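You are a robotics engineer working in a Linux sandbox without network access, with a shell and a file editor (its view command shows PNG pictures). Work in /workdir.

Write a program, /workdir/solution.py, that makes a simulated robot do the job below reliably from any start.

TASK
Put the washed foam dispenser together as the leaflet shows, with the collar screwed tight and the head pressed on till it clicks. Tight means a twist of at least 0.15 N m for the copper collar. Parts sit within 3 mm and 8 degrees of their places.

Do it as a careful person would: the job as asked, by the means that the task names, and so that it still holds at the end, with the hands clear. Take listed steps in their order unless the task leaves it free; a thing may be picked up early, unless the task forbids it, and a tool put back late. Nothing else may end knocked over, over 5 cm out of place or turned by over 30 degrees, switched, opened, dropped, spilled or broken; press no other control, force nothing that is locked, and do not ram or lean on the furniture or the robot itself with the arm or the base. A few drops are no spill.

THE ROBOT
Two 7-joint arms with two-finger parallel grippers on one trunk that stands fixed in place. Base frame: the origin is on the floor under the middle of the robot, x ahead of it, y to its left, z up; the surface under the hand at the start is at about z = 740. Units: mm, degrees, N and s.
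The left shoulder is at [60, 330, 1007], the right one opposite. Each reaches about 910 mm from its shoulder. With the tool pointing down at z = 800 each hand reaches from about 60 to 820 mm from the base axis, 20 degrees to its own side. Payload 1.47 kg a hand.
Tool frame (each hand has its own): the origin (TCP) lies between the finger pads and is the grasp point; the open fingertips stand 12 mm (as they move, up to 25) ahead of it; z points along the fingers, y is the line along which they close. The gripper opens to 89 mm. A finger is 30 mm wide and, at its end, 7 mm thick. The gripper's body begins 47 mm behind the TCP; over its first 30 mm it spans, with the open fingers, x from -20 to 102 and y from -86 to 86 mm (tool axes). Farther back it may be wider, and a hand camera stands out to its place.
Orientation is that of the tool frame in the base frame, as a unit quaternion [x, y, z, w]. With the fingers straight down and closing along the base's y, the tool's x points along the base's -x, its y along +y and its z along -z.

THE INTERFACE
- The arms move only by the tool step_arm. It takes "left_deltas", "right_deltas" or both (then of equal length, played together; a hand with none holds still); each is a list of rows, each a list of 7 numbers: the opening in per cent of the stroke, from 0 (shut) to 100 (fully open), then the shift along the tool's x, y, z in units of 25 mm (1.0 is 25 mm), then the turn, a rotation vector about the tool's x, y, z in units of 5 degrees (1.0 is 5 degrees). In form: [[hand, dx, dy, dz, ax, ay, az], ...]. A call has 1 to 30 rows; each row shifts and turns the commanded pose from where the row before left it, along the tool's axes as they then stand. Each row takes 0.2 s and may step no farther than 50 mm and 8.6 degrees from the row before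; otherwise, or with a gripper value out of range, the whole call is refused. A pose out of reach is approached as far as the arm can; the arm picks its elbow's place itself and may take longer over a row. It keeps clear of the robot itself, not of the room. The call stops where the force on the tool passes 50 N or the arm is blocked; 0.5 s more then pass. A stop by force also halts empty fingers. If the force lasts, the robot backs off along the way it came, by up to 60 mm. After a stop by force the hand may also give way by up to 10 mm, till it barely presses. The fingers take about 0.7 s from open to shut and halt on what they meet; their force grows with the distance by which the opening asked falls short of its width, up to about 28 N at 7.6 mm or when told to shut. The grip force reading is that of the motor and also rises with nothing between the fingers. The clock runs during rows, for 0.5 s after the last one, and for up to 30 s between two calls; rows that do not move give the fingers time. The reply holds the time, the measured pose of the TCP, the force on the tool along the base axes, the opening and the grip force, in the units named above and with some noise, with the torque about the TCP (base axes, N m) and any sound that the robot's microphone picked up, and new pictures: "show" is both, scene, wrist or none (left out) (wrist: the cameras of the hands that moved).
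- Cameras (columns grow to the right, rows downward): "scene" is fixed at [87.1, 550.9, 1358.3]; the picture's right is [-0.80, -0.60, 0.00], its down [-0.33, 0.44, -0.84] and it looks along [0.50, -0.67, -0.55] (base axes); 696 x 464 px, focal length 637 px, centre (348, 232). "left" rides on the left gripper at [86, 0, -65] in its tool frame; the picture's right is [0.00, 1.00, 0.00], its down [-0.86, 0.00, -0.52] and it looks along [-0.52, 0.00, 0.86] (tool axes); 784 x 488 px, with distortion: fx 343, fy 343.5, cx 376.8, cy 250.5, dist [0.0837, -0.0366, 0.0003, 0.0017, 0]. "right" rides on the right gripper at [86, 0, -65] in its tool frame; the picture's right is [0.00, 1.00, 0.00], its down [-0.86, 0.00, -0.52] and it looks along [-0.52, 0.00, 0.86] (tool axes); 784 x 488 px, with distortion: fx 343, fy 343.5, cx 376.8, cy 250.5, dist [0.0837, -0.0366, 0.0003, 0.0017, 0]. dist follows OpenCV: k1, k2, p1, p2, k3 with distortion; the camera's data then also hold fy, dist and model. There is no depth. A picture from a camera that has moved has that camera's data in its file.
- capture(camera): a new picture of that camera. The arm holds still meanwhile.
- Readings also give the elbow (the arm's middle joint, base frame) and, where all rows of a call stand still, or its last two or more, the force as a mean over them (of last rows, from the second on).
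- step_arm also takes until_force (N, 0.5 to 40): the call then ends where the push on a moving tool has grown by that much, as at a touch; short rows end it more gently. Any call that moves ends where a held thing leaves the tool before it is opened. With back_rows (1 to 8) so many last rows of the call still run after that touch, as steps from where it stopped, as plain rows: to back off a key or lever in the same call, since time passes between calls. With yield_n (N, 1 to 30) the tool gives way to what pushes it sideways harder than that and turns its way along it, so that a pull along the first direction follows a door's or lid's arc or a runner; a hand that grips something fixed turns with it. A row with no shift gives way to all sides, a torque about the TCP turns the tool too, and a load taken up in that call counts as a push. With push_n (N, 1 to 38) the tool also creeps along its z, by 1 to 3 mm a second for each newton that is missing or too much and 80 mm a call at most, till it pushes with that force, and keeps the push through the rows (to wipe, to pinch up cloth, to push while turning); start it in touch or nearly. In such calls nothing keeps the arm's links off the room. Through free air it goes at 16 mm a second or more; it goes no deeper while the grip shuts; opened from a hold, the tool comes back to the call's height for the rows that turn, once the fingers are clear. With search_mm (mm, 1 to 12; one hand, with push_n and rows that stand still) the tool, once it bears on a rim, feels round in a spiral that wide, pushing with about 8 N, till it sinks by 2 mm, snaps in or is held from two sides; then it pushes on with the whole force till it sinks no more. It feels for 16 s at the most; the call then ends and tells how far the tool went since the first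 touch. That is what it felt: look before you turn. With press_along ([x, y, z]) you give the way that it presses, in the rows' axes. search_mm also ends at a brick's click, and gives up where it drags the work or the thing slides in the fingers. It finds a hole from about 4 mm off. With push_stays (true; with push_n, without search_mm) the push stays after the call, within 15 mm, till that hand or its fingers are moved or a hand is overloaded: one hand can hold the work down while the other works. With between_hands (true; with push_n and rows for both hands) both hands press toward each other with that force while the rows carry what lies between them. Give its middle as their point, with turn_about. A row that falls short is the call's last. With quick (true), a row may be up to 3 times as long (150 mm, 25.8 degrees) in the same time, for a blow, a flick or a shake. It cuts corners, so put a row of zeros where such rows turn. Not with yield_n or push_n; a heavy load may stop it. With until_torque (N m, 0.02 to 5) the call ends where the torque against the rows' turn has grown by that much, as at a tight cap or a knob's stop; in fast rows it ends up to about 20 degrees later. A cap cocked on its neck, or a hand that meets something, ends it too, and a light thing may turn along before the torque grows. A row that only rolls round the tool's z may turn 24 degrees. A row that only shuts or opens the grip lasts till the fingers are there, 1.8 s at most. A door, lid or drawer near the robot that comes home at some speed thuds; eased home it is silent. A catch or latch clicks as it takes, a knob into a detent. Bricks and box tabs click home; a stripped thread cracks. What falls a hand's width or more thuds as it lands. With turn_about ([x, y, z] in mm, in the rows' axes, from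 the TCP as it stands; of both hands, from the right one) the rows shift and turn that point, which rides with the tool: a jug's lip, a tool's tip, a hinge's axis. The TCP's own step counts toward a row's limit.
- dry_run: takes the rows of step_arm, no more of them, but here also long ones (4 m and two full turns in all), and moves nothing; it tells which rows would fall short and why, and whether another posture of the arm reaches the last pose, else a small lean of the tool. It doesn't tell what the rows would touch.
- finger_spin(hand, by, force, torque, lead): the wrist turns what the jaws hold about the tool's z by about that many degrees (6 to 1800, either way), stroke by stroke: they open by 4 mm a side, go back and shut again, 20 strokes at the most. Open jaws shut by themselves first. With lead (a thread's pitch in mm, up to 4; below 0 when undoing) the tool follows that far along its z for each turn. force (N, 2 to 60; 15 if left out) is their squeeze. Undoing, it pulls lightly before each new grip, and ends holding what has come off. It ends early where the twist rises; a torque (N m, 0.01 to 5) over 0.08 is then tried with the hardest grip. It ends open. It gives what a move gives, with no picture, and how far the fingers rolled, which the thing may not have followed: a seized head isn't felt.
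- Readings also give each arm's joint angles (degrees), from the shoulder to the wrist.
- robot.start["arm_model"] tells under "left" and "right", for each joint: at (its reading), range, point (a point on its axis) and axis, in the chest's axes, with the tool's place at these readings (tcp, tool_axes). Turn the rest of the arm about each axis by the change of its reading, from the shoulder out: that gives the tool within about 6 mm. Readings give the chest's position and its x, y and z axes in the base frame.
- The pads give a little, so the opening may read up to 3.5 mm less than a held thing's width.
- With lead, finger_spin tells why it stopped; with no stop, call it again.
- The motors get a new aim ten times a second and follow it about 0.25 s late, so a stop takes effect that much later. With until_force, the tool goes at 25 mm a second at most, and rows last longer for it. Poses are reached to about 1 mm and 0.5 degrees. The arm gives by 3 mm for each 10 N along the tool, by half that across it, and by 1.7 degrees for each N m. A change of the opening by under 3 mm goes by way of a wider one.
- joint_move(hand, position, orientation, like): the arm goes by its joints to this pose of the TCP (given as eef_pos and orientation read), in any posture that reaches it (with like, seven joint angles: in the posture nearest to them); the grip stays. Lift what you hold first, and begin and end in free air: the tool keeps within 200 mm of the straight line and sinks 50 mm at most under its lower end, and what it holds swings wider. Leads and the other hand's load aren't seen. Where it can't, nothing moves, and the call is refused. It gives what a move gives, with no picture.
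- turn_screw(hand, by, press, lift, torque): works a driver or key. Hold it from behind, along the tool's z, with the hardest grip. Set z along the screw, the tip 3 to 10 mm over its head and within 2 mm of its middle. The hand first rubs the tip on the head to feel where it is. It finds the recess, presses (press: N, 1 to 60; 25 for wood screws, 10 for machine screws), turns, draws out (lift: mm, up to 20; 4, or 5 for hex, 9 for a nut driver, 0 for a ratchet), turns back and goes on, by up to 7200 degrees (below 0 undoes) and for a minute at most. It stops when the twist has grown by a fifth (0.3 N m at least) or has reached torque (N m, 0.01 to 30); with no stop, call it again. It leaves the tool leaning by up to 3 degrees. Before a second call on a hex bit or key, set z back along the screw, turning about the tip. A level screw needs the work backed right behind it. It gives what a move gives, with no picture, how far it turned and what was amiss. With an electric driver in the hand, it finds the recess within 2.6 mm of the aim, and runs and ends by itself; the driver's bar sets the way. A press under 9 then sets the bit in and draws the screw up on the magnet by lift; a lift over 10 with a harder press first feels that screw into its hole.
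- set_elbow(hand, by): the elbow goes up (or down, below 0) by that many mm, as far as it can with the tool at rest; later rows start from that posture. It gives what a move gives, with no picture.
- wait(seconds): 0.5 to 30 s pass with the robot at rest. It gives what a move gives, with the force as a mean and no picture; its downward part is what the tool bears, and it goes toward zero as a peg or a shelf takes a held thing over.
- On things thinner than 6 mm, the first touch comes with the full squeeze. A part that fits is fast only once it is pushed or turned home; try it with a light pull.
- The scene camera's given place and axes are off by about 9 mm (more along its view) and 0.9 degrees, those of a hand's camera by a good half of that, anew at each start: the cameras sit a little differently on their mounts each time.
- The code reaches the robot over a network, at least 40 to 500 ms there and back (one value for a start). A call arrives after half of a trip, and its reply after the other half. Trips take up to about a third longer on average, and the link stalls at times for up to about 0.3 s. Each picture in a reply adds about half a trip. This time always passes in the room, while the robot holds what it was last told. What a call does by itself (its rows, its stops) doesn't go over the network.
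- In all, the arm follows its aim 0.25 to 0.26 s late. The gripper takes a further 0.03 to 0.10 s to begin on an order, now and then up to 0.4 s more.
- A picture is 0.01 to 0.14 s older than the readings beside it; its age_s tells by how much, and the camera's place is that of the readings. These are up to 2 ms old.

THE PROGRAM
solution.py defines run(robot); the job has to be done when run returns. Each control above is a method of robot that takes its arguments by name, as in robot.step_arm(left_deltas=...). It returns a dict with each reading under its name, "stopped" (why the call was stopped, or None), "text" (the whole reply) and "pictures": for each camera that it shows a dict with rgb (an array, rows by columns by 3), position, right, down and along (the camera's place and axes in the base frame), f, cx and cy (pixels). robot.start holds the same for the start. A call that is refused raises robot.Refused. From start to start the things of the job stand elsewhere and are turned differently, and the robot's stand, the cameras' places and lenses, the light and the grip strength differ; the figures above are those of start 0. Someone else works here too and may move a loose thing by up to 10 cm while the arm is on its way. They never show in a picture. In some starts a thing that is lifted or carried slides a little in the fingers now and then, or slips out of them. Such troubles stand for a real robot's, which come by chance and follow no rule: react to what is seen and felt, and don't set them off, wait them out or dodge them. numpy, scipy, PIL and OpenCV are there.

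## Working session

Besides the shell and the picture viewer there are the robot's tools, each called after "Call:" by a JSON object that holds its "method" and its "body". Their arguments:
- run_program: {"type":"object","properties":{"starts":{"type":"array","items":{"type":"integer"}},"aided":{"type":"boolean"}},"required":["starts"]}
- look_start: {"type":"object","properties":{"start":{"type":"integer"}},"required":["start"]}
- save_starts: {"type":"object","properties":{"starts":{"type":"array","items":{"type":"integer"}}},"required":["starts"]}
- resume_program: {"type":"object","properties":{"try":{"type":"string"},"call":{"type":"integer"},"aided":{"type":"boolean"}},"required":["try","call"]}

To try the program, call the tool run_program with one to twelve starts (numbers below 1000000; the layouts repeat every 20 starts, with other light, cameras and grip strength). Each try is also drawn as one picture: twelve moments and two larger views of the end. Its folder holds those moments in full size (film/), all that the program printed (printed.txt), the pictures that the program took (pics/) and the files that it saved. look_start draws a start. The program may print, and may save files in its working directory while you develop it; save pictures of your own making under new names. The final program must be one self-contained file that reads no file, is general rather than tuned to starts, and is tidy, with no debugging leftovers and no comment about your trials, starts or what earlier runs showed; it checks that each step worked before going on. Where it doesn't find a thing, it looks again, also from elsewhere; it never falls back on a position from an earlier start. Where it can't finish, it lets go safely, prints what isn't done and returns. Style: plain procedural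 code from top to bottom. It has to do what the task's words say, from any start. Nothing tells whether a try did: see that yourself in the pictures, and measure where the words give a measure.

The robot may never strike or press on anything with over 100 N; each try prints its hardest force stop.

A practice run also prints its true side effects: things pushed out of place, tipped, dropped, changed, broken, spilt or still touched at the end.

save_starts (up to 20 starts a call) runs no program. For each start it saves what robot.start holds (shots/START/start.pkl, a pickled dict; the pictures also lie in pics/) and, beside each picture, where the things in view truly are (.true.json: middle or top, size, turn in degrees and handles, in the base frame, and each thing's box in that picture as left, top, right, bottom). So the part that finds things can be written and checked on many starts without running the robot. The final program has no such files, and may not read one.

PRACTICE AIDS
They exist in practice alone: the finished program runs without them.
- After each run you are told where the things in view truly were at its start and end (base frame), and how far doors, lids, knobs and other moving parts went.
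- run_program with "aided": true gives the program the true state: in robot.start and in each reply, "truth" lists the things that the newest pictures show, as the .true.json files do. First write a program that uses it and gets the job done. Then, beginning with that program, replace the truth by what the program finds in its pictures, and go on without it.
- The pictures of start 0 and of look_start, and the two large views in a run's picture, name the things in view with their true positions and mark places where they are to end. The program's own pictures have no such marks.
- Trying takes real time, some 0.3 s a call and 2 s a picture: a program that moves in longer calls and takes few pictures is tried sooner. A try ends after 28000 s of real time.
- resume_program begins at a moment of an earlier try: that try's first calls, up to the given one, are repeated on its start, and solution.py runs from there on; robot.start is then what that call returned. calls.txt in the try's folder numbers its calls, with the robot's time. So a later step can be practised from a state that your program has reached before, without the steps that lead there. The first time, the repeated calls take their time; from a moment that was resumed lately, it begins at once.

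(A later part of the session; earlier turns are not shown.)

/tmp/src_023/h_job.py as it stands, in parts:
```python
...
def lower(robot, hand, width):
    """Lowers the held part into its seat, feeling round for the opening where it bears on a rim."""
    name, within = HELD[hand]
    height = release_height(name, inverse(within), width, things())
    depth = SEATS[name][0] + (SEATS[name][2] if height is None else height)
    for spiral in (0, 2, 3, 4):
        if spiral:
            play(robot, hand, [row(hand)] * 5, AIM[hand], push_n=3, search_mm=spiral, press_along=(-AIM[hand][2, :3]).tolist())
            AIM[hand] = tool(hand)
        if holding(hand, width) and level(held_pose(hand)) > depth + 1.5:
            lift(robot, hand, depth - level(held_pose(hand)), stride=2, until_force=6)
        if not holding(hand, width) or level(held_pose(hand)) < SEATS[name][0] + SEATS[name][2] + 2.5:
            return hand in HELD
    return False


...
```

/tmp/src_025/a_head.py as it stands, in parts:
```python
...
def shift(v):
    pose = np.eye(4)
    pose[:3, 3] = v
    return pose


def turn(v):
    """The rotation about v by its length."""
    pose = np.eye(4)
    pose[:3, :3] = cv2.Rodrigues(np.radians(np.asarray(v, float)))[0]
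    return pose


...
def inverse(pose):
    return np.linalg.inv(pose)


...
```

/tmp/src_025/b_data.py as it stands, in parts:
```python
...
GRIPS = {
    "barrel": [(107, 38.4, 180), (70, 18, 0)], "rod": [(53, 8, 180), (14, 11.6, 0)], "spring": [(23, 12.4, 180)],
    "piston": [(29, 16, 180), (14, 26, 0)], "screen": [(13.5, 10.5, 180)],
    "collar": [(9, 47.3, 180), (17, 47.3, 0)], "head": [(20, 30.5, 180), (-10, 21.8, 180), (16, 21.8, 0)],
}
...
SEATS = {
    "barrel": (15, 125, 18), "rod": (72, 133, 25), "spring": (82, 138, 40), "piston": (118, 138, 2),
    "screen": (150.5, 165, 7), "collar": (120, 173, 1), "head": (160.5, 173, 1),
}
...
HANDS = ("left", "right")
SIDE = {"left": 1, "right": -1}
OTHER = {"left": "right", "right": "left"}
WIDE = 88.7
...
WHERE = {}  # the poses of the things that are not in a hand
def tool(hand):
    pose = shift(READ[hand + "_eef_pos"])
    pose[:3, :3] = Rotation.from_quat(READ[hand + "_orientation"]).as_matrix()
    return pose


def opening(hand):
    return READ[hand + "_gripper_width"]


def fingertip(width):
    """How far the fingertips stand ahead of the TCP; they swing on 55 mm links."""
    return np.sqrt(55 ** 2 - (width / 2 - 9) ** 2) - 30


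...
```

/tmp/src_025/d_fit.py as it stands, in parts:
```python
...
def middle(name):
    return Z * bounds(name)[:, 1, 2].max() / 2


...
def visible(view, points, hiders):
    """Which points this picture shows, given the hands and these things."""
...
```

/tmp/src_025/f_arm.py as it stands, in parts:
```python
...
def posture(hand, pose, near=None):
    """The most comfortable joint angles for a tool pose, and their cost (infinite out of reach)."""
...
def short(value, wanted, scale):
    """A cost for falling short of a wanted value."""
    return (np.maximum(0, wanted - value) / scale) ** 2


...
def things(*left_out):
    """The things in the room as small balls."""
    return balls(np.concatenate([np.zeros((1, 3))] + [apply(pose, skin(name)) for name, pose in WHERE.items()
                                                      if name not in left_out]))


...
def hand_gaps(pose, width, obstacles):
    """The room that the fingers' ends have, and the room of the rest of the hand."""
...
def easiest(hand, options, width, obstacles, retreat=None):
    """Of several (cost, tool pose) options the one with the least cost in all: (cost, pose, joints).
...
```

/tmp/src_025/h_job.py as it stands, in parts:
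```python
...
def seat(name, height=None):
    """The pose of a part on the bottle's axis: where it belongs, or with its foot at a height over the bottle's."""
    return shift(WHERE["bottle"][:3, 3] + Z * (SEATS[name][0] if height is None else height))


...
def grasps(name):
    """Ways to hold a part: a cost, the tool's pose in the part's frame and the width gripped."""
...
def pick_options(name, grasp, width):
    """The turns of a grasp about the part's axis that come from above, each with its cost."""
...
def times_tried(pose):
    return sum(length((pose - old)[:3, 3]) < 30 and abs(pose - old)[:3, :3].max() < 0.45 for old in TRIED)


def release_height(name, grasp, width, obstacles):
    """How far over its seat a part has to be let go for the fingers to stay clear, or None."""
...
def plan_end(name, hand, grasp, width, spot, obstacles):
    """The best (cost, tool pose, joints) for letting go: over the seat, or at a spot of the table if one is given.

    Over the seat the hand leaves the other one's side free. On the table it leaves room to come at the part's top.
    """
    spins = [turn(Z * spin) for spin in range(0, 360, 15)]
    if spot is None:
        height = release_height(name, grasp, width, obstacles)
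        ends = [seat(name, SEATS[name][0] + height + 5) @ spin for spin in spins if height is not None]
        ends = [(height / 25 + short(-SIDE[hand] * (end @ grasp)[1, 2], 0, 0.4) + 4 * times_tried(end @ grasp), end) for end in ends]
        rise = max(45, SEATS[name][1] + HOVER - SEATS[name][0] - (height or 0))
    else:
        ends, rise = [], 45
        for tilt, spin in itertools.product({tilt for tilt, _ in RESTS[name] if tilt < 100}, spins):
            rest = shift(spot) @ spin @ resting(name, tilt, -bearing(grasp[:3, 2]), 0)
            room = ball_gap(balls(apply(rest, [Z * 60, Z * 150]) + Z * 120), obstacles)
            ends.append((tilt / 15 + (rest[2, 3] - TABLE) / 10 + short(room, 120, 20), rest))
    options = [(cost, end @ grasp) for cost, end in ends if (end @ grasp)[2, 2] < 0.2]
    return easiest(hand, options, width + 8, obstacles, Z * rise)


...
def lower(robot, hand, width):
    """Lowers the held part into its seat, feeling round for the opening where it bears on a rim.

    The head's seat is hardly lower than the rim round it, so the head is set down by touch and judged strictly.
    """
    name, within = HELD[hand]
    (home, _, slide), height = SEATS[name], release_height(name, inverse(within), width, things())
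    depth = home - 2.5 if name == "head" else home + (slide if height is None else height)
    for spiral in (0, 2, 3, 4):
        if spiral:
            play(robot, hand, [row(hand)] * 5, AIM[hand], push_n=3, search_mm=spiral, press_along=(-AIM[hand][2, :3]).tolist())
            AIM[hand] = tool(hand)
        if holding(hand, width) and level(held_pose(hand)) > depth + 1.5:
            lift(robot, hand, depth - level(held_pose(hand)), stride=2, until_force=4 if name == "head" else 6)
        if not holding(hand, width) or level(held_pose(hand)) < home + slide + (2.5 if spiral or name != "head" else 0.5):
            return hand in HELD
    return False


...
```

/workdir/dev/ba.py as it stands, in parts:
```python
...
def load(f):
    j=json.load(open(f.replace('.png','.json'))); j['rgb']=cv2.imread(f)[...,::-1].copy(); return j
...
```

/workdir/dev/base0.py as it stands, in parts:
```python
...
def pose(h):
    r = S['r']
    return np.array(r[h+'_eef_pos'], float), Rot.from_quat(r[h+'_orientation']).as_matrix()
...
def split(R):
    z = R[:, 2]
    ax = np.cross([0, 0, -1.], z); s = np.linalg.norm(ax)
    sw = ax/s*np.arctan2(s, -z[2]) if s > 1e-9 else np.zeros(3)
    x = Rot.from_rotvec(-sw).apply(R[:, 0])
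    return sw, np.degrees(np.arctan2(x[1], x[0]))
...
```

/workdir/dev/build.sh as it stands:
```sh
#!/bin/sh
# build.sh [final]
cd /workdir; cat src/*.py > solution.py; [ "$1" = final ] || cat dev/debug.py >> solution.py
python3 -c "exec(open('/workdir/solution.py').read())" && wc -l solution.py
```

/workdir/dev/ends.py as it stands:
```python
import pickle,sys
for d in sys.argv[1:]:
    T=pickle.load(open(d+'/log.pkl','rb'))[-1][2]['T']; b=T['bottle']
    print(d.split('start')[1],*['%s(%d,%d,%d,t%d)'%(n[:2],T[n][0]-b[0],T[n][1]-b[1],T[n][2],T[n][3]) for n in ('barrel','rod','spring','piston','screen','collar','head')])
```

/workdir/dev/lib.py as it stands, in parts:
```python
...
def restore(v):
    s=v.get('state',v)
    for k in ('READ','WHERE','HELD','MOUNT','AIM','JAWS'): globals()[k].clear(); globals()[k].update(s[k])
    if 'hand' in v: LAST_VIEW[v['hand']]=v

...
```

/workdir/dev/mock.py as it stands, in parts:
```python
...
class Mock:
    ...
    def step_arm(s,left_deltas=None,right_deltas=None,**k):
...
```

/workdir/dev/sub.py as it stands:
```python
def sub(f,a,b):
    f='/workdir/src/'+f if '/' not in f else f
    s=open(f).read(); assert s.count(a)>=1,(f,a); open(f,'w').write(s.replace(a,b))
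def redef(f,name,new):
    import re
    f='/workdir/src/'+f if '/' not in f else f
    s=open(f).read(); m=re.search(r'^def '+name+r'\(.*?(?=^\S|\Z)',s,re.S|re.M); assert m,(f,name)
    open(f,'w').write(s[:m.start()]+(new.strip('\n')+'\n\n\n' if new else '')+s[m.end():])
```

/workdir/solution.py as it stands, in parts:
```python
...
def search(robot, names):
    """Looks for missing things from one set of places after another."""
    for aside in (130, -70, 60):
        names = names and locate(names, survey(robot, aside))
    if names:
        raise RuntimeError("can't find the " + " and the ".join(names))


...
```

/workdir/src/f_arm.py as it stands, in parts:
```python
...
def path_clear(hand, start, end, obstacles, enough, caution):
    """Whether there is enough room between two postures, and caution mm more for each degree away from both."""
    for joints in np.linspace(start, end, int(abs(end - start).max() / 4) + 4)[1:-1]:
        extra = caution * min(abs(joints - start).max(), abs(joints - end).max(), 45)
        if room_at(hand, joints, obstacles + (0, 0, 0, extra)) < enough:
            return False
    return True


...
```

```bash
cd /workdir; cat > /tmp/ed.py <<'E'
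exec(open('/workdir/dev/sub.py').read())
f='/workdir/src/h_job.py'
sub(f,'''    depth = home - 2.5 if name == "head" else home + (slide if height is None else height)
''','''    depth, enough = np.add(home, (-3, 1.5) if name == "head" else (slide if height is None else height, slide + 2.5))
''')
sub(f,'until_force=4 if name == "head" else 6','until_force=6')
sub(f,'''< home + slide + (2.5 if spiral or name != "head" else 0.5):''','< enough:')
E
python3 /tmp/ed.py; cat > dev/twhy.py <<'E'
exec(open('/workdir/dev/lib.py').read())
if sys.argv[1].startswith('runs'):
    restore(pickle.load(open(sys.argv[1]+'/log.pkl','rb'))[-1][2]); name=sys.argv[2]
else: name,W=pickle.load(open(sys.argv[1],'rb')); WHERE.update(W)
print({k:np.round(v[:3,3]) for k,v in WHERE.items() if k in ('leaflet','bottle',name)},np.round(WHERE[name][:3,2],2))
obstacles = np.r_[things(name)]; out=[]
for cost,grasp,width in grasps(name):
    for c,p in pick_options(name,grasp,width):
        g=hand_gaps(p,width+7,obstacles); g2=hand_gaps(shift(Z*60)@p,width+7,obstacles); out.append((min(g[0]-.5,g[1]-3),width,np.round(g,1),np.round(g2,1),np.round(p[:3,2],2),[float(round(posture(h,p)[1],1)) for h in HANDS]))
for o in sorted(out,key=lambda o:-o[0])[:6]: print(*o[1:])
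E
export OMP_NUM_THREADS=1 OPENBLAS_NUM_THREADS=1; python3 dev/twhy.py runs/025_start125 screen; python3 dev/twhy.py runs/025_start120 barrel; grep -A3 STRESS runs/025_start120/debug.txt | cut -c1-200;  grep -B1 -A3 "STRESS drop head" runs/025_start126/debug.txt | cut -c1-200
```

```text
{'leaflet': array([573., 249., 745.]), 'bottle': array([485., 259., 740.]), 'screen': array([430., 266., 745.])} [ 0.29 -0.96  0.  ]
22.0 [-0.5  1.1] [ 2.4 28.9] [ 0.68  0.21 -0.71] [3.0, 0.8]
22.0 [0.4 1.1] [ 0.6 28. ] [ 0.68  0.21 -0.71] [2.8, 0.7]
22.0 [-3.  -0.5] [ 0.5 25.6] [ 0.68  0.21 -0.71] [3.0, 0.8]
22.0 [-0.5 -2.4] [-0.7 24.6] [ 0.68  0.21 -0.71] [2.9, 0.8]
22.0 [-2.8 -3.8] [ 3.9 35.1] [ 0.83  0.25 -0.5 ] [5.4, 0.7]
22.0 [-1.  -3.8] [ 6.9 38.5] [ 0.83  0.25 -0.5 ] [5.4, 0.7]
{'leaflet': array([668., -18., 745.]), 'bottle': array([565.,  68., 740.]), 'barrel': array([548.,  24., 743.])} [0.93 0.33 0.15]
38.4 [ 10.8 -10.4] [23.6 12.8] [-0.42 -0.15 -0.89] [inf, inf]
38.4 [  8.3 -10.5] [25.9 10.5] [-0.42 -0.15 -0.89] [inf, inf]
38.4 [ 10.8 -11.9] [ 23.6 -16.2] [-0.42 -0.15 -0.89] [inf, inf]
38.4 [  8.3 -11.9] [ 25.9 -15.1] [-0.42 -0.15 -0.89] [inf, inf]
38.4 [  5.3 -13.1] [28.5  7.5] [-0.42 -0.15 -0.89] [inf, inf]
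38.4 [  5.3 -13.4] [ 28.5 -12.1] [-0.42 -0.15 -0.89] [inf, inf]
STRESS drop barrel
  #26 t84 set_jaws<pick_up r [ 531.2 -115.   872. ] F [ 0.8 -0.6 -0.5] T 0.0 0.03 w 50.6 | barrel(605,6,752,81,-138)
  #27 t86 set_jaws<pick_up r [ 531.2 -115.1  872. ] F [ 0.2  0.6 -0.5] T 0.02 0.04 w 0.0 | barrel(602,44,752,81,-9)
  #28 t90 swing_between<park r [ 239.4 -520.1 1060.2] F [ 0.3  0.1 -0.7] T -0.02 0.02 w 0.0 
  #397 t886 swing_between<pick_up r [375.8 107.2 902.3] F [ 0.1 -0.2 -0.4] T -0.01 0.0 w 31.9 | head(386,108,874,3,-174)
STRESS drop head
  #398 t887 set_jaws<pick_up r [375.7 107.4 902.4] F [ 0.4 -0.5  0. ] T 0.0 0.01 w 42.3 heard: thud, thud, thud | head(109,-78,154,47,47)
  #399 t888 set_jaws<pick_up r [375.7 107.4 902.4] F [ 0.3 -0.7  0. ] T 0.0 0.02 w 0.0 | head(104,-70,152,79,67)
  #400 t891 swing_between<swing_between r [ 468.2 -309.6 1019.3] F [-0.7 -0.1  0.9] T -0.02 0.01 w 0.0 | head(104,-70,152,79,66)
```

```bash
cd /workdir; cat > /tmp/slips.py <<'E'
import re,glob,numpy as np
out=[];N=0
for f in sorted(glob.glob('runs/0[12]*/debug.txt')):
    L=open(f).read().split('\n'); T={}; held=None; N+=1; pend=None
    for i,l in enumerate(L):
        for m in re.finditer(r' (bottle|barrel|rod|spring|piston|screen|collar|head)\((-?\d+),(-?\d+),(\d+),(\d+)',l): T[m[1]]=list(map(int,m.groups()[1:]))
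        m=re.match(r'PLAN \((\w+)',l)
        if m or l.startswith('Not done'):
            if pend: out.append('%s %s %s d%d t%d'%(f.split('/')[1].replace('_start',':'),held[:2],pend,np.hypot(T[held][0]-T['bottle'][0],T[held][1]-T['bottle'][1]),T[held][3])); pend=None
            if m: held=m[1]
        if 'left the tool' in l and not any('STRESS' in x for x in L[i-5:i]): pend=l.split()[2].split('<')[-1][:5]
print(N,len(out)); print(' | '.join(out))
E
python3 /tmp/slips.py
```

```text
97 23
013:10 ro take_ d496 t92 | 013:27 ba bring d247 t82 | 013:4 co bring d242 t180 | 015:40 co bring d185 t90 | 015:40 co bring d181 t180 | 015:49 sp bring d230 t0 | 016:50 sp pick_ d242 t0 | 016:51 pi bring d286 t0 | 016:52 sp bring d357 t90 | 019:63 he carry d139 t0 | 019:64 ro carry d122 t92 | 020:72 co pick_ d457 t0 | 020:76 ba pick_ d214 t90 | 020:76 co carry d312 t0 | 021:85 ro pick_ d229 t0 | 022:91 co carry d337 t0 | 023:101 ro pick_ d129 t0 | 023:102 pi carry d85 t98 | 024:110 ba pick_ d256 t90 | 024:110 pi pick_ d283 t98 | 024:110 pi swing d282 t98 | 024:113 pi carry d373 t0 | 025:122 ba pick_ d179 t90
```

```bash
cd /workdir; dev/build.sh final; awk 'length>135{print FILENAME": "FNR": "length}' solution.py; python3 -m pyflakes solution.py 2>&1 | head; python3 - <<'E'
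import ast,re
s=open('/workdir/solution.py').read(); t=ast.parse(s)
for n in t.body:
    names=[n.name] if isinstance(n,ast.FunctionDef) else [x.id for a in getattr(n,'targets',[]) for x in ast.walk(a) if isinstance(x,ast.Name)]
    for k in names:
        if len(re.findall(r'\b'+k+r'\b',s))<2: print('unused',k)
print([l for l in s.split('\n') if re.search(r'open\(|print\(|truth|start \d|trial',l)])
E
sed -n 1,40p solution.py; grep -n "^def grasps" -A16 solution.py; grep -n "^def lower" -A20 solution.py
```

```text
1689 solution.py
solution.py: 1136: 137
python3.13: No module named pyflakes
['            trial = dict(old, given=pose @ lens, held={},', '            cost = 12 * (1 - visible(trial, points, others(name)).mean()) + short(min(apart, 190 - apart), 70, 22)', '        print("Done: all parts are in, the collar is tight and the head has clicked.")', '        print(f"Not done: {\', \'.join(name for name in SEATS if name not in done)} ({trouble}).")']
"""Puts the foam dispenser together: barrel, rod, spring, piston, screen, collar, head.

Lengths are in mm and angles in degrees. A pose is a 4 x 4 matrix in the base frame. A thing's own
frame has its origin in the middle of its foot and its z along its axis, upward once assembled.
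"""
import contextlib
import functools
import itertools

import cv2
import numpy as np
from scipy import ndimage
from scipy.optimize import least_squares
from scipy.sparse.csgraph import shortest_path
from scipy.spatial.distance import cdist
from scipy.spatial.transform import Rotation

# ------------------------------------------------------------------ geometry

X, Y, Z = np.eye(3)


def unit(v):
    return v / np.maximum(np.linalg.norm(v, axis=-1, keepdims=True), 1e-9)


def dot(a, b):
    return np.sum(a * b, axis=-1)


def length(v):
    return np.linalg.norm(v, axis=-1)


def wrap(angle):
    return (angle + 180) % 360 - 180


def bearing(v):
    return np.degrees(np.arctan2(v[1], v[0]))
1124:def grasps(name):
1125-    """Ways to hold a part: a cost, the tool's pose in the part's frame and the width gripped."""
1126-    for (reach, width, end), lean in itertools.product(GRIPS[name], (0, 20, -20, 35, -35, 45, -45, 55, -55, 90, -90)):
1127-        way, tip = np.sign(lean), fingertip(width)
1128-        if abs(lean) == 90:
1129-            exits = [(-15 * way, tip - depth, short(depth, 6, 3)) for depth in (9, 6, 3.5, 2)]
1130-        else:
1131-            exits = [(x * way, tip, (x / 8) ** 2) for x in ((0, -6, 5, 8, 10.5) if lean else (0,))]
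1132-        for x, z, cost in exits:
1133-            yield cost + (lean / 45) ** 2, shift(Z * reach) @ turn(X * end) @ turn(Y * lean) @ shift([-x, 0, -z]), width
1134-    end_to_end = 2 * middle(name)[2]
1135-    for x, depth in itertools.product((0, 9, -9, 12.5, -12.5), (6, 2.5)) if end_to_end < WIDE - 18 else ():
1136-        yield 8 + (x / 8) ** 2 - depth / 3, shift(middle(name)) @ turn(X * 90) @ shift([x, 0, depth - fingertip(end_to_end)]), end_to_end
1137-
1138-
1139-def spout_cost(grasp, width):
1140-    """What the spout adds to a grasp of the head: the pads close across it on the cap, and along it on the neck."""
1350:def lower(robot, hand, width):
1351-    """Lowers the held part into its seat, feeling round for the opening where it bears on a rim.
1352-
1353-    The head's seat is hardly lower than the rim round it, so the head is set down by touch and judged strictly.
1354-    """
1355-    name, within = HELD[hand]
1356-    (home, _, slide), height = SEATS[name], release_height(name, inverse(within), width, things())
1357-    depth, enough = np.add(home, (-3, 1.5) if name == "head" else (slide if height is None else height, slide + 2.5))
1358-    for spiral in (0, 2, 3, 4):
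1359-        if spiral:
1360-            play(robot, hand, [row(hand)] * 5, AIM[hand], push_n=3, search_mm=spiral, press_along=(-AIM[hand][2, :3]).tolist())
1361-            AIM[hand] = tool(hand)
1362-        if holding(hand, width) and level(held_pose(hand)) > depth + 1.5:
1363-            lift(robot, hand, depth - level(held_pose(hand)), stride=2, until_force=6)
1364-        if not holding(hand, width) or level(held_pose(hand)) < enough:
1365-            return hand in HELD
1366-    return False
1367-
1368-
1369-def insert(robot, hand, width, done, views):
1370-    """Lines the held part up under both cameras, twice over, and lowers it; tells whether it went in."""
```

```bash
cd /workdir; cat > /tmp/ed.py <<'E'
exec(open('/workdir/dev/sub.py').read())
f='/workdir/src/h_job.py'
redef(f,'grasps','''def grasps(name):
    """Ways to hold a part, across it and then end to end: a cost, the tool's pose in its frame and the width gripped."""
    for (reach, width, end), lean in itertools.product(GRIPS[name], (0, 20, -20, 35, -35, 45, -45, 55, -55, 90, -90)):
        way, tip = np.sign(lean), fingertip(width)
        if abs(lean) == 90:
            exits = [(-15 * way, tip - depth, short(depth, 6, 3)) for depth in (9, 6, 3.5, 2)]
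        else:
            exits = [(x * way, tip, (x / 8) ** 2) for x in ((0, -6, 5, 8, 10.5) if lean else (0,))]
        for x, z, cost in exits:
            yield cost + (lean / 45) ** 2, shift(Z * reach) @ turn(X * end) @ turn(Y * lean) @ shift([-x, 0, -z]), width
    width, sideways = 2 * middle(name)[2], shift(middle(name)) @ turn(X * 90)
    if width < WIDE - 18:
        for x, depth in itertools.product((0, 9, -9, 12.5, -12.5), (6, 2.5)):
            yield 8 + (x / 8) ** 2 - depth / 3, sideways @ shift([x, 0, depth - fingertip(width)]), width
''')
sub(f,'''    (home, _, slide), height = SEATS[name], release_height(name, inverse(within), width, things())
    depth, enough = np.add(home, (-3, 1.5) if name == "head" else (slide if height is None else height, slide + 2.5))
''','''    home, _, slide = SEATS[name]
    height = release_height(name, inverse(within), width, things())
    depth, enough = home + (slide if height is None else height), home + slide + 2.5
    if name == "head":
        depth, enough = home - 3, home + 1.5
''')
sub(f,'''        ends = [seat(name, SEATS[name][0] + height + 5) @ spin for spin in spins if height is not None]
        ends = [(height / 25 + short(-SIDE[hand] * (end @ grasp)[1, 2], 0, 0.4) + 4 * times_tried(end @ grasp), end) for end in ends]
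''','''        poses = [seat(name, SEATS[name][0] + height + 5) @ spin @ grasp for spin in spins if height is not None]
        ends = [(height / 25 + short(-SIDE[hand] * pose[1, 2], 0, 0.4) + 4 * times_tried(pose), pose) for pose in poses]
''')
sub(f,"short(room, 120, 20), rest))","short(room, 120, 20), rest @ grasp))")
sub(f,'''    options = [(cost, end @ grasp) for cost, end in ends if (end @ grasp)[2, 2] < 0.2]
    return easiest(hand, options, width + 8, obstacles, Z * rise)''','''    return easiest(hand, [(cost, pose) for cost, pose in ends if pose[2, 2] < 0.2], width + 8, obstacles, Z * rise)''')
g='/workdir/src/g_move.py'
sub(g,'''            trial = dict(old, given=pose @ lens, held={},
                         hands={OTHER[hand]: (tool(OTHER[hand]), opening(OTHER[hand]))})''','''            planned = dict(old, given=pose @ lens, held={}, hands={OTHER[hand]: (tool(OTHER[hand]), opening(OTHER[hand]))})''')
sub(g,"visible(trial, points","visible(planned, points")
E
python3 /tmp/ed.py; export OMP_NUM_THREADS=1 OPENBLAS_NUM_THREADS=1; (timeout 300 python3 dev/mock.py 40 & timeout 300 python3 dev/mock.py 9 5; wait) 2>&1 | cut -c1-200; dev/build.sh; rm -rf /tmp/src_026; cp -r src /tmp/src_026
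```

```text
9 ba2l-55 ro1l-20 sp2l0 pi0l0 sc1l-20 co0l-20 [l 4.7] he6l-90 ok jm 84 t 45 near5:stroke/<genexpr>
40 ba3r-45 ro0l0 sp1r0 pi0l0 sc6r-90 co9l145 co2l-45 [l 3.8] he12r145 he3l45 ok jm 102 t 72 near5:stroke/<genexpr>
5 ba3l-45 ro1l-20 sp1l0 pi0l0 sc8r-90 co0l0 [l 4.6] he0l-20 ok jm 79 t 36 near5:stroke/<genexpr>
1743 solution.py
```

Call:
{"method": "run_program", "body": {"starts": [130,131,132,133,134,135,136,137,138,189], "aided": true}}

```text
start 130: the program ran to its end; ended at 596 s after 288 calls; force stops 0; side effects: none; picture: runs/026_start130/film.png
truly, at the start (base frame, mm): stoneware dispenser middle [555.0, 315.0, 802.0], turned 30.0 degrees; pump barrel middle [535.0, 61.0, 764.0], turned 91.0 degrees; valve rod middle [455.0, 135.0, 778.0], turned -90.0 degrees; pump spring middle [417.0, 117.0, 763.0], turned 16.0 degrees; pump piston middle [636.0, -88.0, 763.0], turned -108.0 degrees; foam screen middle [493.0, -12.0, 756.0], turned -158.0 degrees; copper collar middle [356.0, 51.0, 756.0], turned -46.0 degrees; foamer head middle [497.0, 200.0, 757.0], turned 66.0 degrees; small silicone mat middle [490.0, 30.0, 753.0], turned -90.0 degrees; foam dispenser leaflet middle [742.0, 165.0, 873.0], turned -84.0 degrees
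truly, at the end (base frame, mm): stoneware dispenser middle [556.0, 315.0, 802.0], turned 29.0 degrees; pump piston middle [555.0, 315.0, 881.0], turned 71.0 degrees; copper collar middle [556.0, 315.0, 867.0], turned 27.0 degrees; foamer head middle [553.0, 326.0, 912.0], turned -76.0 degrees
  #288 t596 swing_between<park l [ 239.4  519.9 1060.1] F [-0.3 -0.1  0.4] T 0.02 -0.01 w 89.0
END 595.8 cpu 93 MB 329

start 131: the program ran to its end; ended at 585 s after 277 calls; force stops 0; side effects: none; picture: runs/026_start131/film.png
truly, at the start (base frame, mm): stoneware dispenser middle [561.0, 162.0, 802.0], turned 129.0 degrees; pump barrel middle [535.0, -39.0, 764.0], turned 91.0 degrees; valve rod middle [455.0, 35.0, 778.0], turned -90.0 degrees; pump spring middle [374.0, -187.0, 758.0], turned 145.0 degrees; pump piston middle [454.0, -267.0, 763.0], turned -178.0 degrees; foam screen middle [488.0, 208.0, 751.0], turned 97.0 degrees; copper collar middle [573.0, -279.0, 756.0], turned -147.0 degrees; foamer head middle [345.0, -97.0, 757.0], turned -91.0 degrees; small silicone mat middle [490.0, -70.0, 753.0], turned -90.0 degrees; foam dispenser leaflet middle [736.0, 52.0, 873.0], turned -89.0 degrees
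truly, at the end (base frame, mm): stoneware dispenser middle [559.0, 159.0, 802.0], turned 127.0 degrees; pump piston middle [560.0, 160.0, 881.0], turned 63.0 degrees; copper collar middle [559.0, 159.0, 867.0], turned 86.0 degrees; foamer head middle [569.0, 165.0, 912.0], turned -153.0 degrees
  #277 t585 swing_between<park l [ 240.3  519.8 1060.1] F [ 0.  -0.3  0.3] T 0.02 0.01 w 88.9
END 585.2 cpu 92 MB 327

start 132: the program ran to its end; ended at 593 s after 284 calls; force stops 0; side effects: none; picture: runs/026_start132/film.png
truly, at the start (base frame, mm): stoneware dispenser middle [382.0, 274.0, 802.0], turned -122.0 degrees; pump barrel middle [435.0, 11.0, 764.0], turned 91.0 degrees; valve rod middle [355.0, 85.0, 778.0], turned -90.0 degrees; pump spring middle [501.0, -30.0, 758.0], turned 10.0 degrees; pump piston middle [505.0, 53.0, 763.0], turned -9.0 degrees; foam screen middle [507.0, 147.0, 751.0], turned 47.0 degrees; copper collar middle [266.0, -170.0, 756.0], turned 26.0 degrees; foamer head middle [531.0, -106.0, 757.0], turned 48.0 degrees; small silicone mat middle [390.0, -20.0, 753.0], turned -90.0 degrees; foam dispenser leaflet middle [653.0, 176.0, 873.0], turned -87.0 degrees
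truly, at the end (base frame, mm): stoneware dispenser middle [382.0, 274.0, 802.0], turned -123.0 degrees; pump piston middle [382.0, 274.0, 881.0], turned -41.0 degrees; copper collar middle [382.0, 274.0, 867.0], turned -54.0 degrees; foamer head middle [376.0, 264.0, 911.0], turned 60.0 degrees
  #284 t593 swing_between<park l [ 239.8  520.4 1060.5] F [ 0.9 -0.3  0.7] T 0.01 0.0 w 88.9
END 592.9 cpu 94 MB 326

start 133: the program ran to its end; ended at 576 s after 277 calls; force stops 0; side effects: none; picture: runs/026_start133/film.png
truly, at the start (base frame, mm): stoneware dispenser middle [504.0, 173.0, 802.0], turned 8.0 degrees; pump barrel middle [435.0, -39.0, 764.0], turned 90.0 degrees; valve rod middle [355.0, 35.0, 778.0], turned -90.0 degrees; pump spring middle [444.0, -254.0, 758.0], turned -150.0 degrees; pump piston middle [271.0, -175.0, 763.0], turned 45.0 degrees; foam screen middle [477.0, -16.0, 751.0], turned -172.0 degrees; copper collar middle [459.0, 71.0, 759.0], turned -174.0 degrees; foamer head middle [482.0, -193.0, 757.0], turned -19.0 degrees; small silicone mat middle [390.0, -70.0, 753.0], turned -90.0 degrees; foam dispenser leaflet middle [659.0, 88.0, 873.0], turned -90.0 degrees
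truly, at the end (base frame, mm): stoneware dispenser middle [504.0, 173.0, 802.0], turned 7.0 degrees; pump piston middle [504.0, 172.0, 881.0], turned 14.0 degrees; copper collar middle [504.0, 173.0, 867.0], turned -44.0 degrees; foamer head middle [501.0, 161.0, 912.0], turned 75.0 degrees
  #277 t576 swing_between<park l [ 239.7  519.8 1059.3] F [ 0.2 -0.2  0.6] T 0.02 -0.01 w 88.3
END 576.1 cpu 97 MB 329

start 134: the program ran to its end; ended at 592 s after 282 calls; force stops 0; side effects: none; picture: runs/026_start134/film.png
truly, at the start (base frame, mm): stoneware dispenser middle [469.0, 249.0, 802.0], turned -103.0 degrees; pump barrel middle [585.0, -39.0, 764.0], turned 91.0 degrees; valve rod middle [505.0, 35.0, 778.0], turned -90.0 degrees; pump spring middle [540.0, -68.0, 763.0], turned -127.0 degrees; pump piston middle [454.0, 167.0, 763.0], turned 28.0 degrees; foam screen middle [594.0, 51.0, 756.0], turned -165.0 degrees; copper collar middle [416.0, -60.0, 756.0], turned -117.0 degrees; foamer head middle [454.0, 94.0, 757.0], turned 127.0 degrees; small silicone mat middle [540.0, -70.0, 753.0], turned -90.0 degrees
truly, at the end (base frame, mm): stoneware dispenser middle [469.0, 249.0, 802.0], turned -104.0 degrees; pump piston middle [469.0, 248.0, 881.0], turned 85.0 degrees; copper collar middle [469.0, 249.0, 867.0], turned 88.0 degrees; foamer head middle [463.0, 239.0, 912.0], turned 59.0 degrees
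  #281 t592 swing_between<park l [ 239.7  520.7 1060.5] F [-0.2 -0.4 -0.3] T 0.02 0.01 w 88.7
END 592.4 cpu 92 MB 328

start 135: the program ran to its end; ended at 712 s after 286 calls; force stops 0; side effects: none; picture: runs/026_start135/film.png
truly, at the start (base frame, mm): stoneware dispenser middle [380.0, 300.0, 802.0], turned 22.0 degrees; pump barrel middle [535.0, 61.0, 764.0], turned 90.0 degrees; valve rod middle [455.0, 135.0, 778.0], turned -90.0 degrees; pump spring middle [483.0, 100.0, 763.0], turned -131.0 degrees; pump piston middle [534.0, 290.0, 763.0], turned 19.0 degrees; foam screen middle [396.0, 1.0, 745.0], turned 90.0 degrees; copper collar middle [343.0, -53.0, 756.0], turned 72.0 degrees; foamer head middle [629.0, -87.0, 757.0], turned 78.0 degrees; small silicone mat middle [490.0, 30.0, 753.0], turned -90.0 degrees; foam dispenser leaflet middle [742.0, 192.0, 873.0], turned -88.0 degrees
truly, at the end (base frame, mm): stoneware dispenser middle [380.0, 301.0, 802.0], turned 21.0 degrees; pump piston middle [379.0, 301.0, 881.0], turned -55.0 degrees; copper collar middle [380.0, 301.0, 867.0], turned -53.0 degrees; foamer head middle [373.0, 291.0, 911.0], turned 60.0 degrees
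  #286 t712 swing_between<park l [ 240.   520.2 1059.6] F [ 0.   0.5 -0.5] T -0.03 -0.01 w 89.0
END 711.5 cpu 91 MB 326

start 136: the program ran to its end; ended at 648 s after 303 calls; force stops 0; side effects: none; picture: runs/026_start136/film.png
truly, at the start (base frame, mm): stoneware dispenser middle [408.0, 133.0, 802.0], turned -71.0 degrees; pump barrel middle [535.0, -39.0, 764.0], turned 91.0 degrees; valve rod middle [455.0, 35.0, 778.0], turned -90.0 degrees; pump spring middle [583.0, 29.0, 758.0], turned -36.0 degrees; pump piston middle [353.0, -126.0, 763.0], turned 148.0 degrees; foam screen middle [561.0, 191.0, 751.0], turned 116.0 degrees; copper collar middle [390.0, -276.0, 756.0], turned -116.0 degrees; foamer head middle [607.0, -30.0, 757.0], turned 30.0 degrees; small silicone mat middle [490.0, -70.0, 753.0], turned -90.0 degrees; foam dispenser leaflet middle [765.0, 112.0, 873.0], turned -88.0 degrees
truly, at the end (base frame, mm): stoneware dispenser middle [409.0, 133.0, 802.0], turned -71.0 degrees; copper collar middle [409.0, 133.0, 867.0], turned -88.0 degrees; foamer head middle [406.0, 121.0, 911.0], turned 74.0 degrees
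  #303 t648 swing_between<swing_between r [ 240.6 -519.3 1060.4] F [-0.2  0.4  0.1] T 0.01 0.0 w 88.9
END 647.9 cpu 95 MB 330

start 137: the program ran to its end; ended at 632 s after 278 calls; force stops 0; side effects: none; picture: runs/026_start137/film.png
truly, at the start (base frame, mm): stoneware dispenser middle [302.0, 241.0, 802.0], turned -123.0 degrees; pump barrel middle [435.0, 11.0, 764.0], turned 91.0 degrees; valve rod middle [355.0, 85.0, 778.0], turned -90.0 degrees; pump spring middle [261.0, 67.0, 758.0], turned 151.0 degrees; pump piston middle [397.0, 245.0, 763.0], turned 36.0 degrees; foam screen middle [388.0, -56.0, 756.0], turned 125.0 degrees; copper collar middle [240.0, -22.0, 756.0], turned 169.0 degrees; foamer head middle [541.0, -84.0, 757.0], turned -150.0 degrees; small silicone mat middle [390.0, -20.0, 753.0], turned -90.0 degrees; foam dispenser leaflet middle [641.0, 268.0, 873.0], turned -75.0 degrees
truly, at the end (base frame, mm): stoneware dispenser middle [303.0, 240.0, 802.0], turned -125.0 degrees; pump piston middle [303.0, 240.0, 881.0], turned -47.0 degrees; copper collar middle [303.0, 240.0, 867.0], turned -137.0 degrees; foamer head middle [309.0, 231.0, 912.0], turned 120.0 degrees
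  #278 t632 swing_between<swing_between r [ 239.9 -520.1 1060.3] F [0.6 0.2 0.2] T 0.01 0.01 w 88.7
END 631.5 cpu 93 MB 329

start 138: the program ran to its end; ended at 621 s after 310 calls; force stops 0; side effects: none; picture: runs/026_start138/film.png
truly, at the start (base frame, mm): stoneware dispenser middle [631.0, 211.0, 802.0], turned -59.0 degrees; pump barrel middle [585.0, 11.0, 764.0], turned 91.0 degrees; valve rod middle [505.0, 85.0, 778.0], turned -90.0 degrees; pump spring middle [470.0, 186.0, 758.0], turned -160.0 degrees; pump piston middle [404.0, 8.0, 763.0], turned -154.0 degrees; foam screen middle [420.0, 47.0, 751.0], turned 103.0 degrees; copper collar middle [420.0, -134.0, 756.0], turned 59.0 degrees; foamer head middle [660.0, -84.0, 757.0], turned -64.0 degrees; small silicone mat middle [540.0, -20.0, 753.0], turned -90.0 degrees
truly, at the end (base frame, mm): stoneware dispenser middle [630.0, 211.0, 802.0], turned -60.0 degrees; pump piston middle [630.0, 212.0, 881.0], turned 69.0 degrees; copper collar middle [630.0, 211.0, 867.0], turned -96.0 degrees; foamer head middle [630.0, 223.0, 911.0], turned -90.0 degrees
  #309 t620 swing_between<park l [ 239.9  520.2 1060.3] F [-0.6  1.3  0.3] T 0.02 0.01 w 89.0
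END 620.5 cpu 103 MB 328

start 189: the program ran to its end; ended at 682 s after 286 calls; force stops 0; side effects: none; picture: runs/026_start189/film.png
truly, at the start (base frame, mm): stoneware dispenser middle [508.0, 378.0, 802.0], turned -30.0 degrees; pump barrel middle [535.0, 61.0, 764.0], turned 90.0 degrees; valve rod middle [455.0, 135.0, 778.0], turned -90.0 degrees; pump spring middle [411.0, 88.0, 763.0], turned -56.0 degrees; pump piston middle [601.0, 42.0, 763.0], turned 64.0 degrees; foam screen middle [538.0, -179.0, 751.0], turned 90.0 degrees; copper collar middle [395.0, 142.0, 760.0], turned 3.0 degrees; foamer head middle [381.0, 11.0, 752.0], turned 51.0 degrees; small silicone mat middle [490.0, 30.0, 753.0], turned -90.0 degrees; foam dispenser leaflet middle [747.0, 129.0, 873.0], turned -86.0 degrees
truly, at the end (base frame, mm): stoneware dispenser middle [508.0, 379.0, 802.0], turned -31.0 degrees; pump piston middle [508.0, 379.0, 881.0], turned 167.0 degrees; copper collar middle [508.0, 379.0, 867.0], turned 11.0 degrees; foamer head middle [518.0, 374.0, 912.0], turned 153.0 degrees
  #286 t682 swing_between<park l [ 239.5  520.3 1059.8] F [-0.1  0.6 -0.9] T 0.0 0.01 w 88.6
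END 682.1 cpu 93 MB 329
```

```bash
cd /workdir; python3 dev/story.py runs/026_*; python3 dev/ends.py runs/026_*; grep -h "twist<tighten" runs/026_start13[0-3]/debug.txt | sed 's/  */ /g' | cut -c1-200; grep -h snap runs/026_*/debug.txt | awk '{print $3}' | sort | uniq -c
```

```text
130 |ba =-0.0 |ro =0.74 |sp =0 |pi =-0.3 |sc =0.11 |co =0.60 11t t! T! T! =-9.2 |he s =-0.3 snap DONE
131 |ba =-0.1 |ro =0.24 |sp =0 |pi =-0.5 |sc =0.36 |co =0.04 11t t! T! T! =-9.1 |he =-0.2 snap DONE
132 |ba =0.10 |ro =0.21 |sp =0 |pi =-1.7 |sc =-0.1 |co =0.19 11t t! T! T! =-9.1 |he =-1.1 snap DONE
133 |ba =0.26 |ro =0.22 |sp =0 |pi =-0.1 |sc =0.16 |co =0.22 11t t! T! T! =-9.0 |he =-0.0 snap DONE
134 |ba REF =0.12 |ro =0.11 |sp =0 |pi =-0.1 |sc =0.29 |co =0.05 11t t! T! T! =-9.2 |he =-0.7 snap DONE
135 |ba s =0.49 |ro =0.34 |sp =0 |pi =-0.5 |sc =0.28 |co =0.16 11t t! T! T! =-8.8 |he =0.05 snap DONE
136 |ba =-0.5 |ro =-0.0 |sp =0 |pi =-1.4 |sc =-0.1 |co s =-0.0 11t t! T! T! =-9.4 |he-MISS#247 |he =-0.7 snap DONE
137 |ba =0.23 |ro =0.04 |sp =0 |pi =-0.1 |sc =0.00 |co =0.39 11t t! T! T! =-7.6 |he =0.50 snap DONE
138 |ba REF =-0.1 |ro =0.31 |sp =0 |pi =-0.7 |sc =-0.0 |co =0.46 11t t! T! T! =-9.1 |he-MISS#255 |he =0.50 snap DONE
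189 |ba =0.02 |ro =-0.0 |sp =0 |pi =-0.8 |sc =0.15 |co =0.44 11t t! T! T! =-9.2 |he =-0.2 snap DONE
130 ba(-1,0,814,t0) ro(-1,1,845,t0) sp(-1,1,840,t0) pi(-1,0,881,t0) sc(-1,0,902,t3) co(0,0,867,t0) he(-3,11,912,t1)
131 ba(1,1,814,t0) ro(1,0,845,t0) sp(1,0,840,t0) pi(1,1,881,t0) sc(1,1,902,t4) co(0,0,867,t0) he(10,6,912,t1)
132 ba(0,0,814,t0) ro(0,0,845,t0) sp(0,0,840,t0) pi(0,0,881,t0) sc(0,-1,902,t4) co(0,0,867,t0) he(-6,-10,911,t1)
133 ba(1,0,814,t0) ro(0,-1,845,t0) sp(0,0,840,t0) pi(0,-1,881,t0) sc(0,-1,902,t3) co(0,0,867,t0) he(-3,-12,912,t0)
134 ba(1,0,814,t0) ro(1,-1,845,t0) sp(0,-1,840,t0) pi(0,-1,881,t1) sc(0,-1,902,t3) co(0,0,867,t0) he(-6,-10,912,t1)
135 ba(-1,1,814,t0) ro(-1,1,845,t0) sp(-1,1,840,t0) pi(-1,0,881,t1) sc(-1,0,902,t5) co(0,0,867,t0) he(-7,-10,911,t2)
136 ba(0,-1,814,t0) ro(0,-1,845,t0) sp(0,-1,840,t0) pi(0,-1,881,t0) sc(0,-1,902,t4) co(0,0,867,t0) he(-3,-12,911,t0)
137 ba(0,1,814,t0) ro(0,0,845,t0) sp(0,1,840,t0) pi(0,0,881,t0) sc(0,0,902,t3) co(0,0,867,t0) he(6,-9,912,t1)
138 ba(-1,0,814,t0) ro(-1,1,845,t1) sp(-1,0,840,t1) pi(0,1,881,t1) sc(0,1,902,t3) co(0,0,867,t0) he(0,12,911,t0)
189 ba(-1,0,814,t0) ro(0,0,845,t1) sp(0,0,840,t1) pi(0,0,881,t1) sc(0,0,902,t3) co(0,0,867,t0) he(10,-5,912,t1)
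 #234 t470 twist<tighten l [556.3 314.3 883.6] F [-1.2 0. 0.3] T -0.15 0.17 w 47.2 stopped in row 5 (left hand): the torque grew by the amount asked | spring(555,316,840,0) piston(555,315,881,0) scree
 #235 t471 twist<tighten l [556.3 314.5 883.6] F [-1.3 -0.5 0.2] T -0.08 0.06 w 47.2 stopped in row 3 (left hand): the torque grew by the amount asked | collar(556,315,867,0,27)
 #229 t486 twist<tighten l [559.9 158.8 883.8] F [ 0.1 -0.8 -0.1] T -0.1 0.13 w 46.9 stopped in row 6 (left hand): the torque grew by the amount asked | screen(560,159,902,4) collar(559,159,867,0,87)
 #230 t487 twist<tighten l [559.9 158.7 883.8] F [-0.1 -0.3 2.4] T 0.15 -0.12 w 46.9 stopped in row 3 (left hand): the torque grew by the amount asked | bottle(559,159,802,0,127) spring(559,159,840,0)
 #233 t491 twist<tighten l [381.9 273.7 883.6] F [0.3 0. 0.5] T -0.08 0.11 w 47.4 stopped in row 4 (left hand): the torque grew by the amount asked | collar(382,274,867,0,-53)
 #234 t492 twist<tighten l [382. 273.7 883.6] F [0.7 0.2 0.3] T -0.01 -0.04 w 47.4 stopped in row 3 (left hand): the torque grew by the amount asked | bottle(382,274,802,0,-123) collar(382,274,867,0,-
 #223 t472 twist<tighten l [504.2 172.9 883.5] F [ 0.5 -0.7 0.2] T -0.09 0.05 w 47.7 stopped in row 9 (left hand): the torque grew by the amount asked | bottle(504,173,803,0,8) collar(504,173,867,0,-4
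 #224 t473 twist<tighten l [504.4 172.8 883.5] F [0.7 0.1 0.1] T -0.16 0.18 w 47.7 stopped in row 3 (left hand): the torque grew by the amount asked | bottle(504,173,803,0,7) spring(505,173,840,0)
     10 press_head<click_head
```

```bash
cd /workdir; for r in 137 131; do grep -h "twist<tighten" runs/026_start$r/debug.txt | cut -c1-30; done; sed -n 222,232p runs/026_start137/calls.txt | cut -c1-100; cat > solution.py <<'E'
def run(robot):
    for step in range(14):
        rows = [[0, 0, 0, 0, 0, 0, 0.1 * (step > 0)]] + [[0] * 7] * 5
        r = robot.step_arm(left_deltas=rows, show="scene")
        yaw = {t["name"]: t["yaw"] for t in r["truth"]}
        print(step * 0.5, r["left_torque"][2], r["right_torque"][2], yaw.get("copper collar"), yaw.get("stoneware dispenser"))
E
```

```text
  #230 t528 twist<tighten l [3
  #231 t529 twist<tighten l [3
  #229 t486 twist<tighten l [5
  #230 t487 twist<tighten l [5
222 511.1 s step_arm
223 512.5 s step_arm
224 516.6 s step_arm
225 518.0 s step_arm
226 519.6 s step_arm
227 521.0 s step_arm
228 522.5 s step_arm
229 523.9 s step_arm
230 527.9 s step_arm
231 529.3 s step_arm
232 530.7 s step_arm
```

```bash
cd /workdir && cat solution.py && cat dev/build.sh && ls src && wc -l src/*.py && diff -r src /tmp/src_026 && echo same
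```

```text
def run(robot):
    for step in range(14):
        rows = [[0, 0, 0, 0, 0, 0, 0.1 * (step > 0)]] + [[0] * 7] * 5
        r = robot.step_arm(left_deltas=rows, show="scene")
        yaw = {t["name"]: t["yaw"] for t in r["truth"]}
        print(step * 0.5, r["left_torque"][2], r["right_torque"][2], yaw.get("copper collar"), yaw.get("stoneware dispenser"))
#!/bin/sh
# build.sh [final]
cd /workdir; cat src/*.py > solution.py; [ "$1" = final ] || cat dev/debug.py >> solution.py
python3 -c "exec(open('/workdir/solution.py').read())" && wc -l solution.py
a_head.py
b_data.py
c_camera.py
d_fit.py
e_find.py
f_arm.py
g_move.py
h_job.py
i_run.py
   85 src/a_head.py
  113 src/b_data.py
  149 src/c_camera.py
  167 src/d_fit.py
  141 src/e_find.py
  216 src/f_arm.py
  138 src/g_move.py
  485 src/h_job.py
  197 src/i_run.py
 1691 total
same
```

```bash
cd /workdir && ls runs | tail -15 && tail -40 runs/026_start137/calls.txt
```

```text
025_start123
025_start124
025_start125
025_start126
025_start169
026_start130
026_start131
026_start132
026_start133
026_start134
026_start135
026_start136
026_start137
026_start138
026_start189
239 547.0 s joint_move
240 551.4 s joint_move
241 553.0 s step_arm
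242 553.4 s capture
243 556.3 s joint_move
244 558.2 s joint_move
245 558.5 s capture
246 564.1 s joint_move
247 566.3 s joint_move
248 566.6 s capture
249 568.5 s step_arm
250 571.9 s step_arm
251 573.3 s step_arm
252 575.7 s step_arm
253 579.9 s joint_move
254 581.3 s joint_move
255 581.6 s capture
256 586.5 s joint_move
257 586.9 s capture
258 589.4 s step_arm
259 589.8 s capture
260 590.2 s capture
261 592.6 s step_arm
262 596.2 s step_arm
263 598.0 s step_arm
264 600.6 s step_arm
265 602.6 s step_arm
266 604.1 s step_arm
267 604.4 s capture
268 604.9 s capture
269 610.6 s joint_move
270 611.9 s joint_move
271 612.2 s capture
272 614.1 s step_arm
273 616.5 s step_arm
274 620.4 s step_arm
275 623.8 s step_arm
276 625.6 s step_arm
277 628.6 s joint_move
278 631.5 s joint_move
```

Call:
{"method": "resume_program", "body": {"try": "026_start137", "call": 231, "aided": true}}

```text
start 137: the program ran to its end; ended at 560 s after 14 calls; force stops 0; side effects: fo bottle is still touched; fo collar is still touched; picture: runs/027_start137/film.png
truly, at the start (base frame, mm): stoneware dispenser middle [302.0, 241.0, 802.0], turned -123.0 degrees; pump barrel middle [435.0, 11.0, 764.0], turned 91.0 degrees; valve rod middle [355.0, 85.0, 778.0], turned -90.0 degrees; pump spring middle [261.0, 67.0, 758.0], turned 151.0 degrees; pump piston middle [397.0, 245.0, 763.0], turned 36.0 degrees; foam screen middle [388.0, -56.0, 756.0], turned 125.0 degrees; copper collar middle [240.0, -22.0, 756.0], turned 169.0 degrees; foamer head middle [541.0, -84.0, 757.0], turned -150.0 degrees; small silicone mat middle [390.0, -20.0, 753.0], turned -90.0 degrees; foam dispenser leaflet middle [641.0, 268.0, 873.0], turned -75.0 degrees
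truly, at the end (base frame, mm): stoneware dispenser middle [303.0, 240.0, 802.0], turned -126.0 degrees; pump barrel middle [303.0, 241.0, 814.0], turned 171.0 degrees; valve rod middle [303.0, 240.0, 845.0], turned -25.0 degrees; pump piston middle [304.0, 241.0, 881.0], turned -48.0 degrees; copper collar middle [303.0, 240.0, 867.0], turned -143.0 degrees; foamer head middle [541.0, -84.0, 757.0], turned -150.0 degrees; small silicone mat middle [390.0, -20.0, 753.0], turned -90.0 degrees; foam dispenser leaflet middle [641.0, 268.0, 873.0], turned -75.0 degrees
0.0 -0.17 0.12 -137.0 -125.0
0.5 0.1 -0.12 -138.0 -125.0
1.0 0.17 -0.18 -138.0 -125.0
1.5 0.33 -0.25 -138.0 -125.0
2.0 0.24 -0.24 -139.0 -125.0
2.5 0.3 -0.27 -139.0 -125.0
3.0 0.35 -0.36 -139.0 -125.0
3.5 0.32 -0.31 -140.0 -125.0
4.0 0.39 -0.42 -141.0 -125.0
4.5 0.34 -0.38 -141.0 -125.0
5.0 0.37 -0.39 -141.0 -125.0
5.5 0.37 -0.36 -142.0 -125.0
6.0 0.33 -0.39 -142.0 -126.0
6.5 0.33 -0.37 -143.0 -126.0
```

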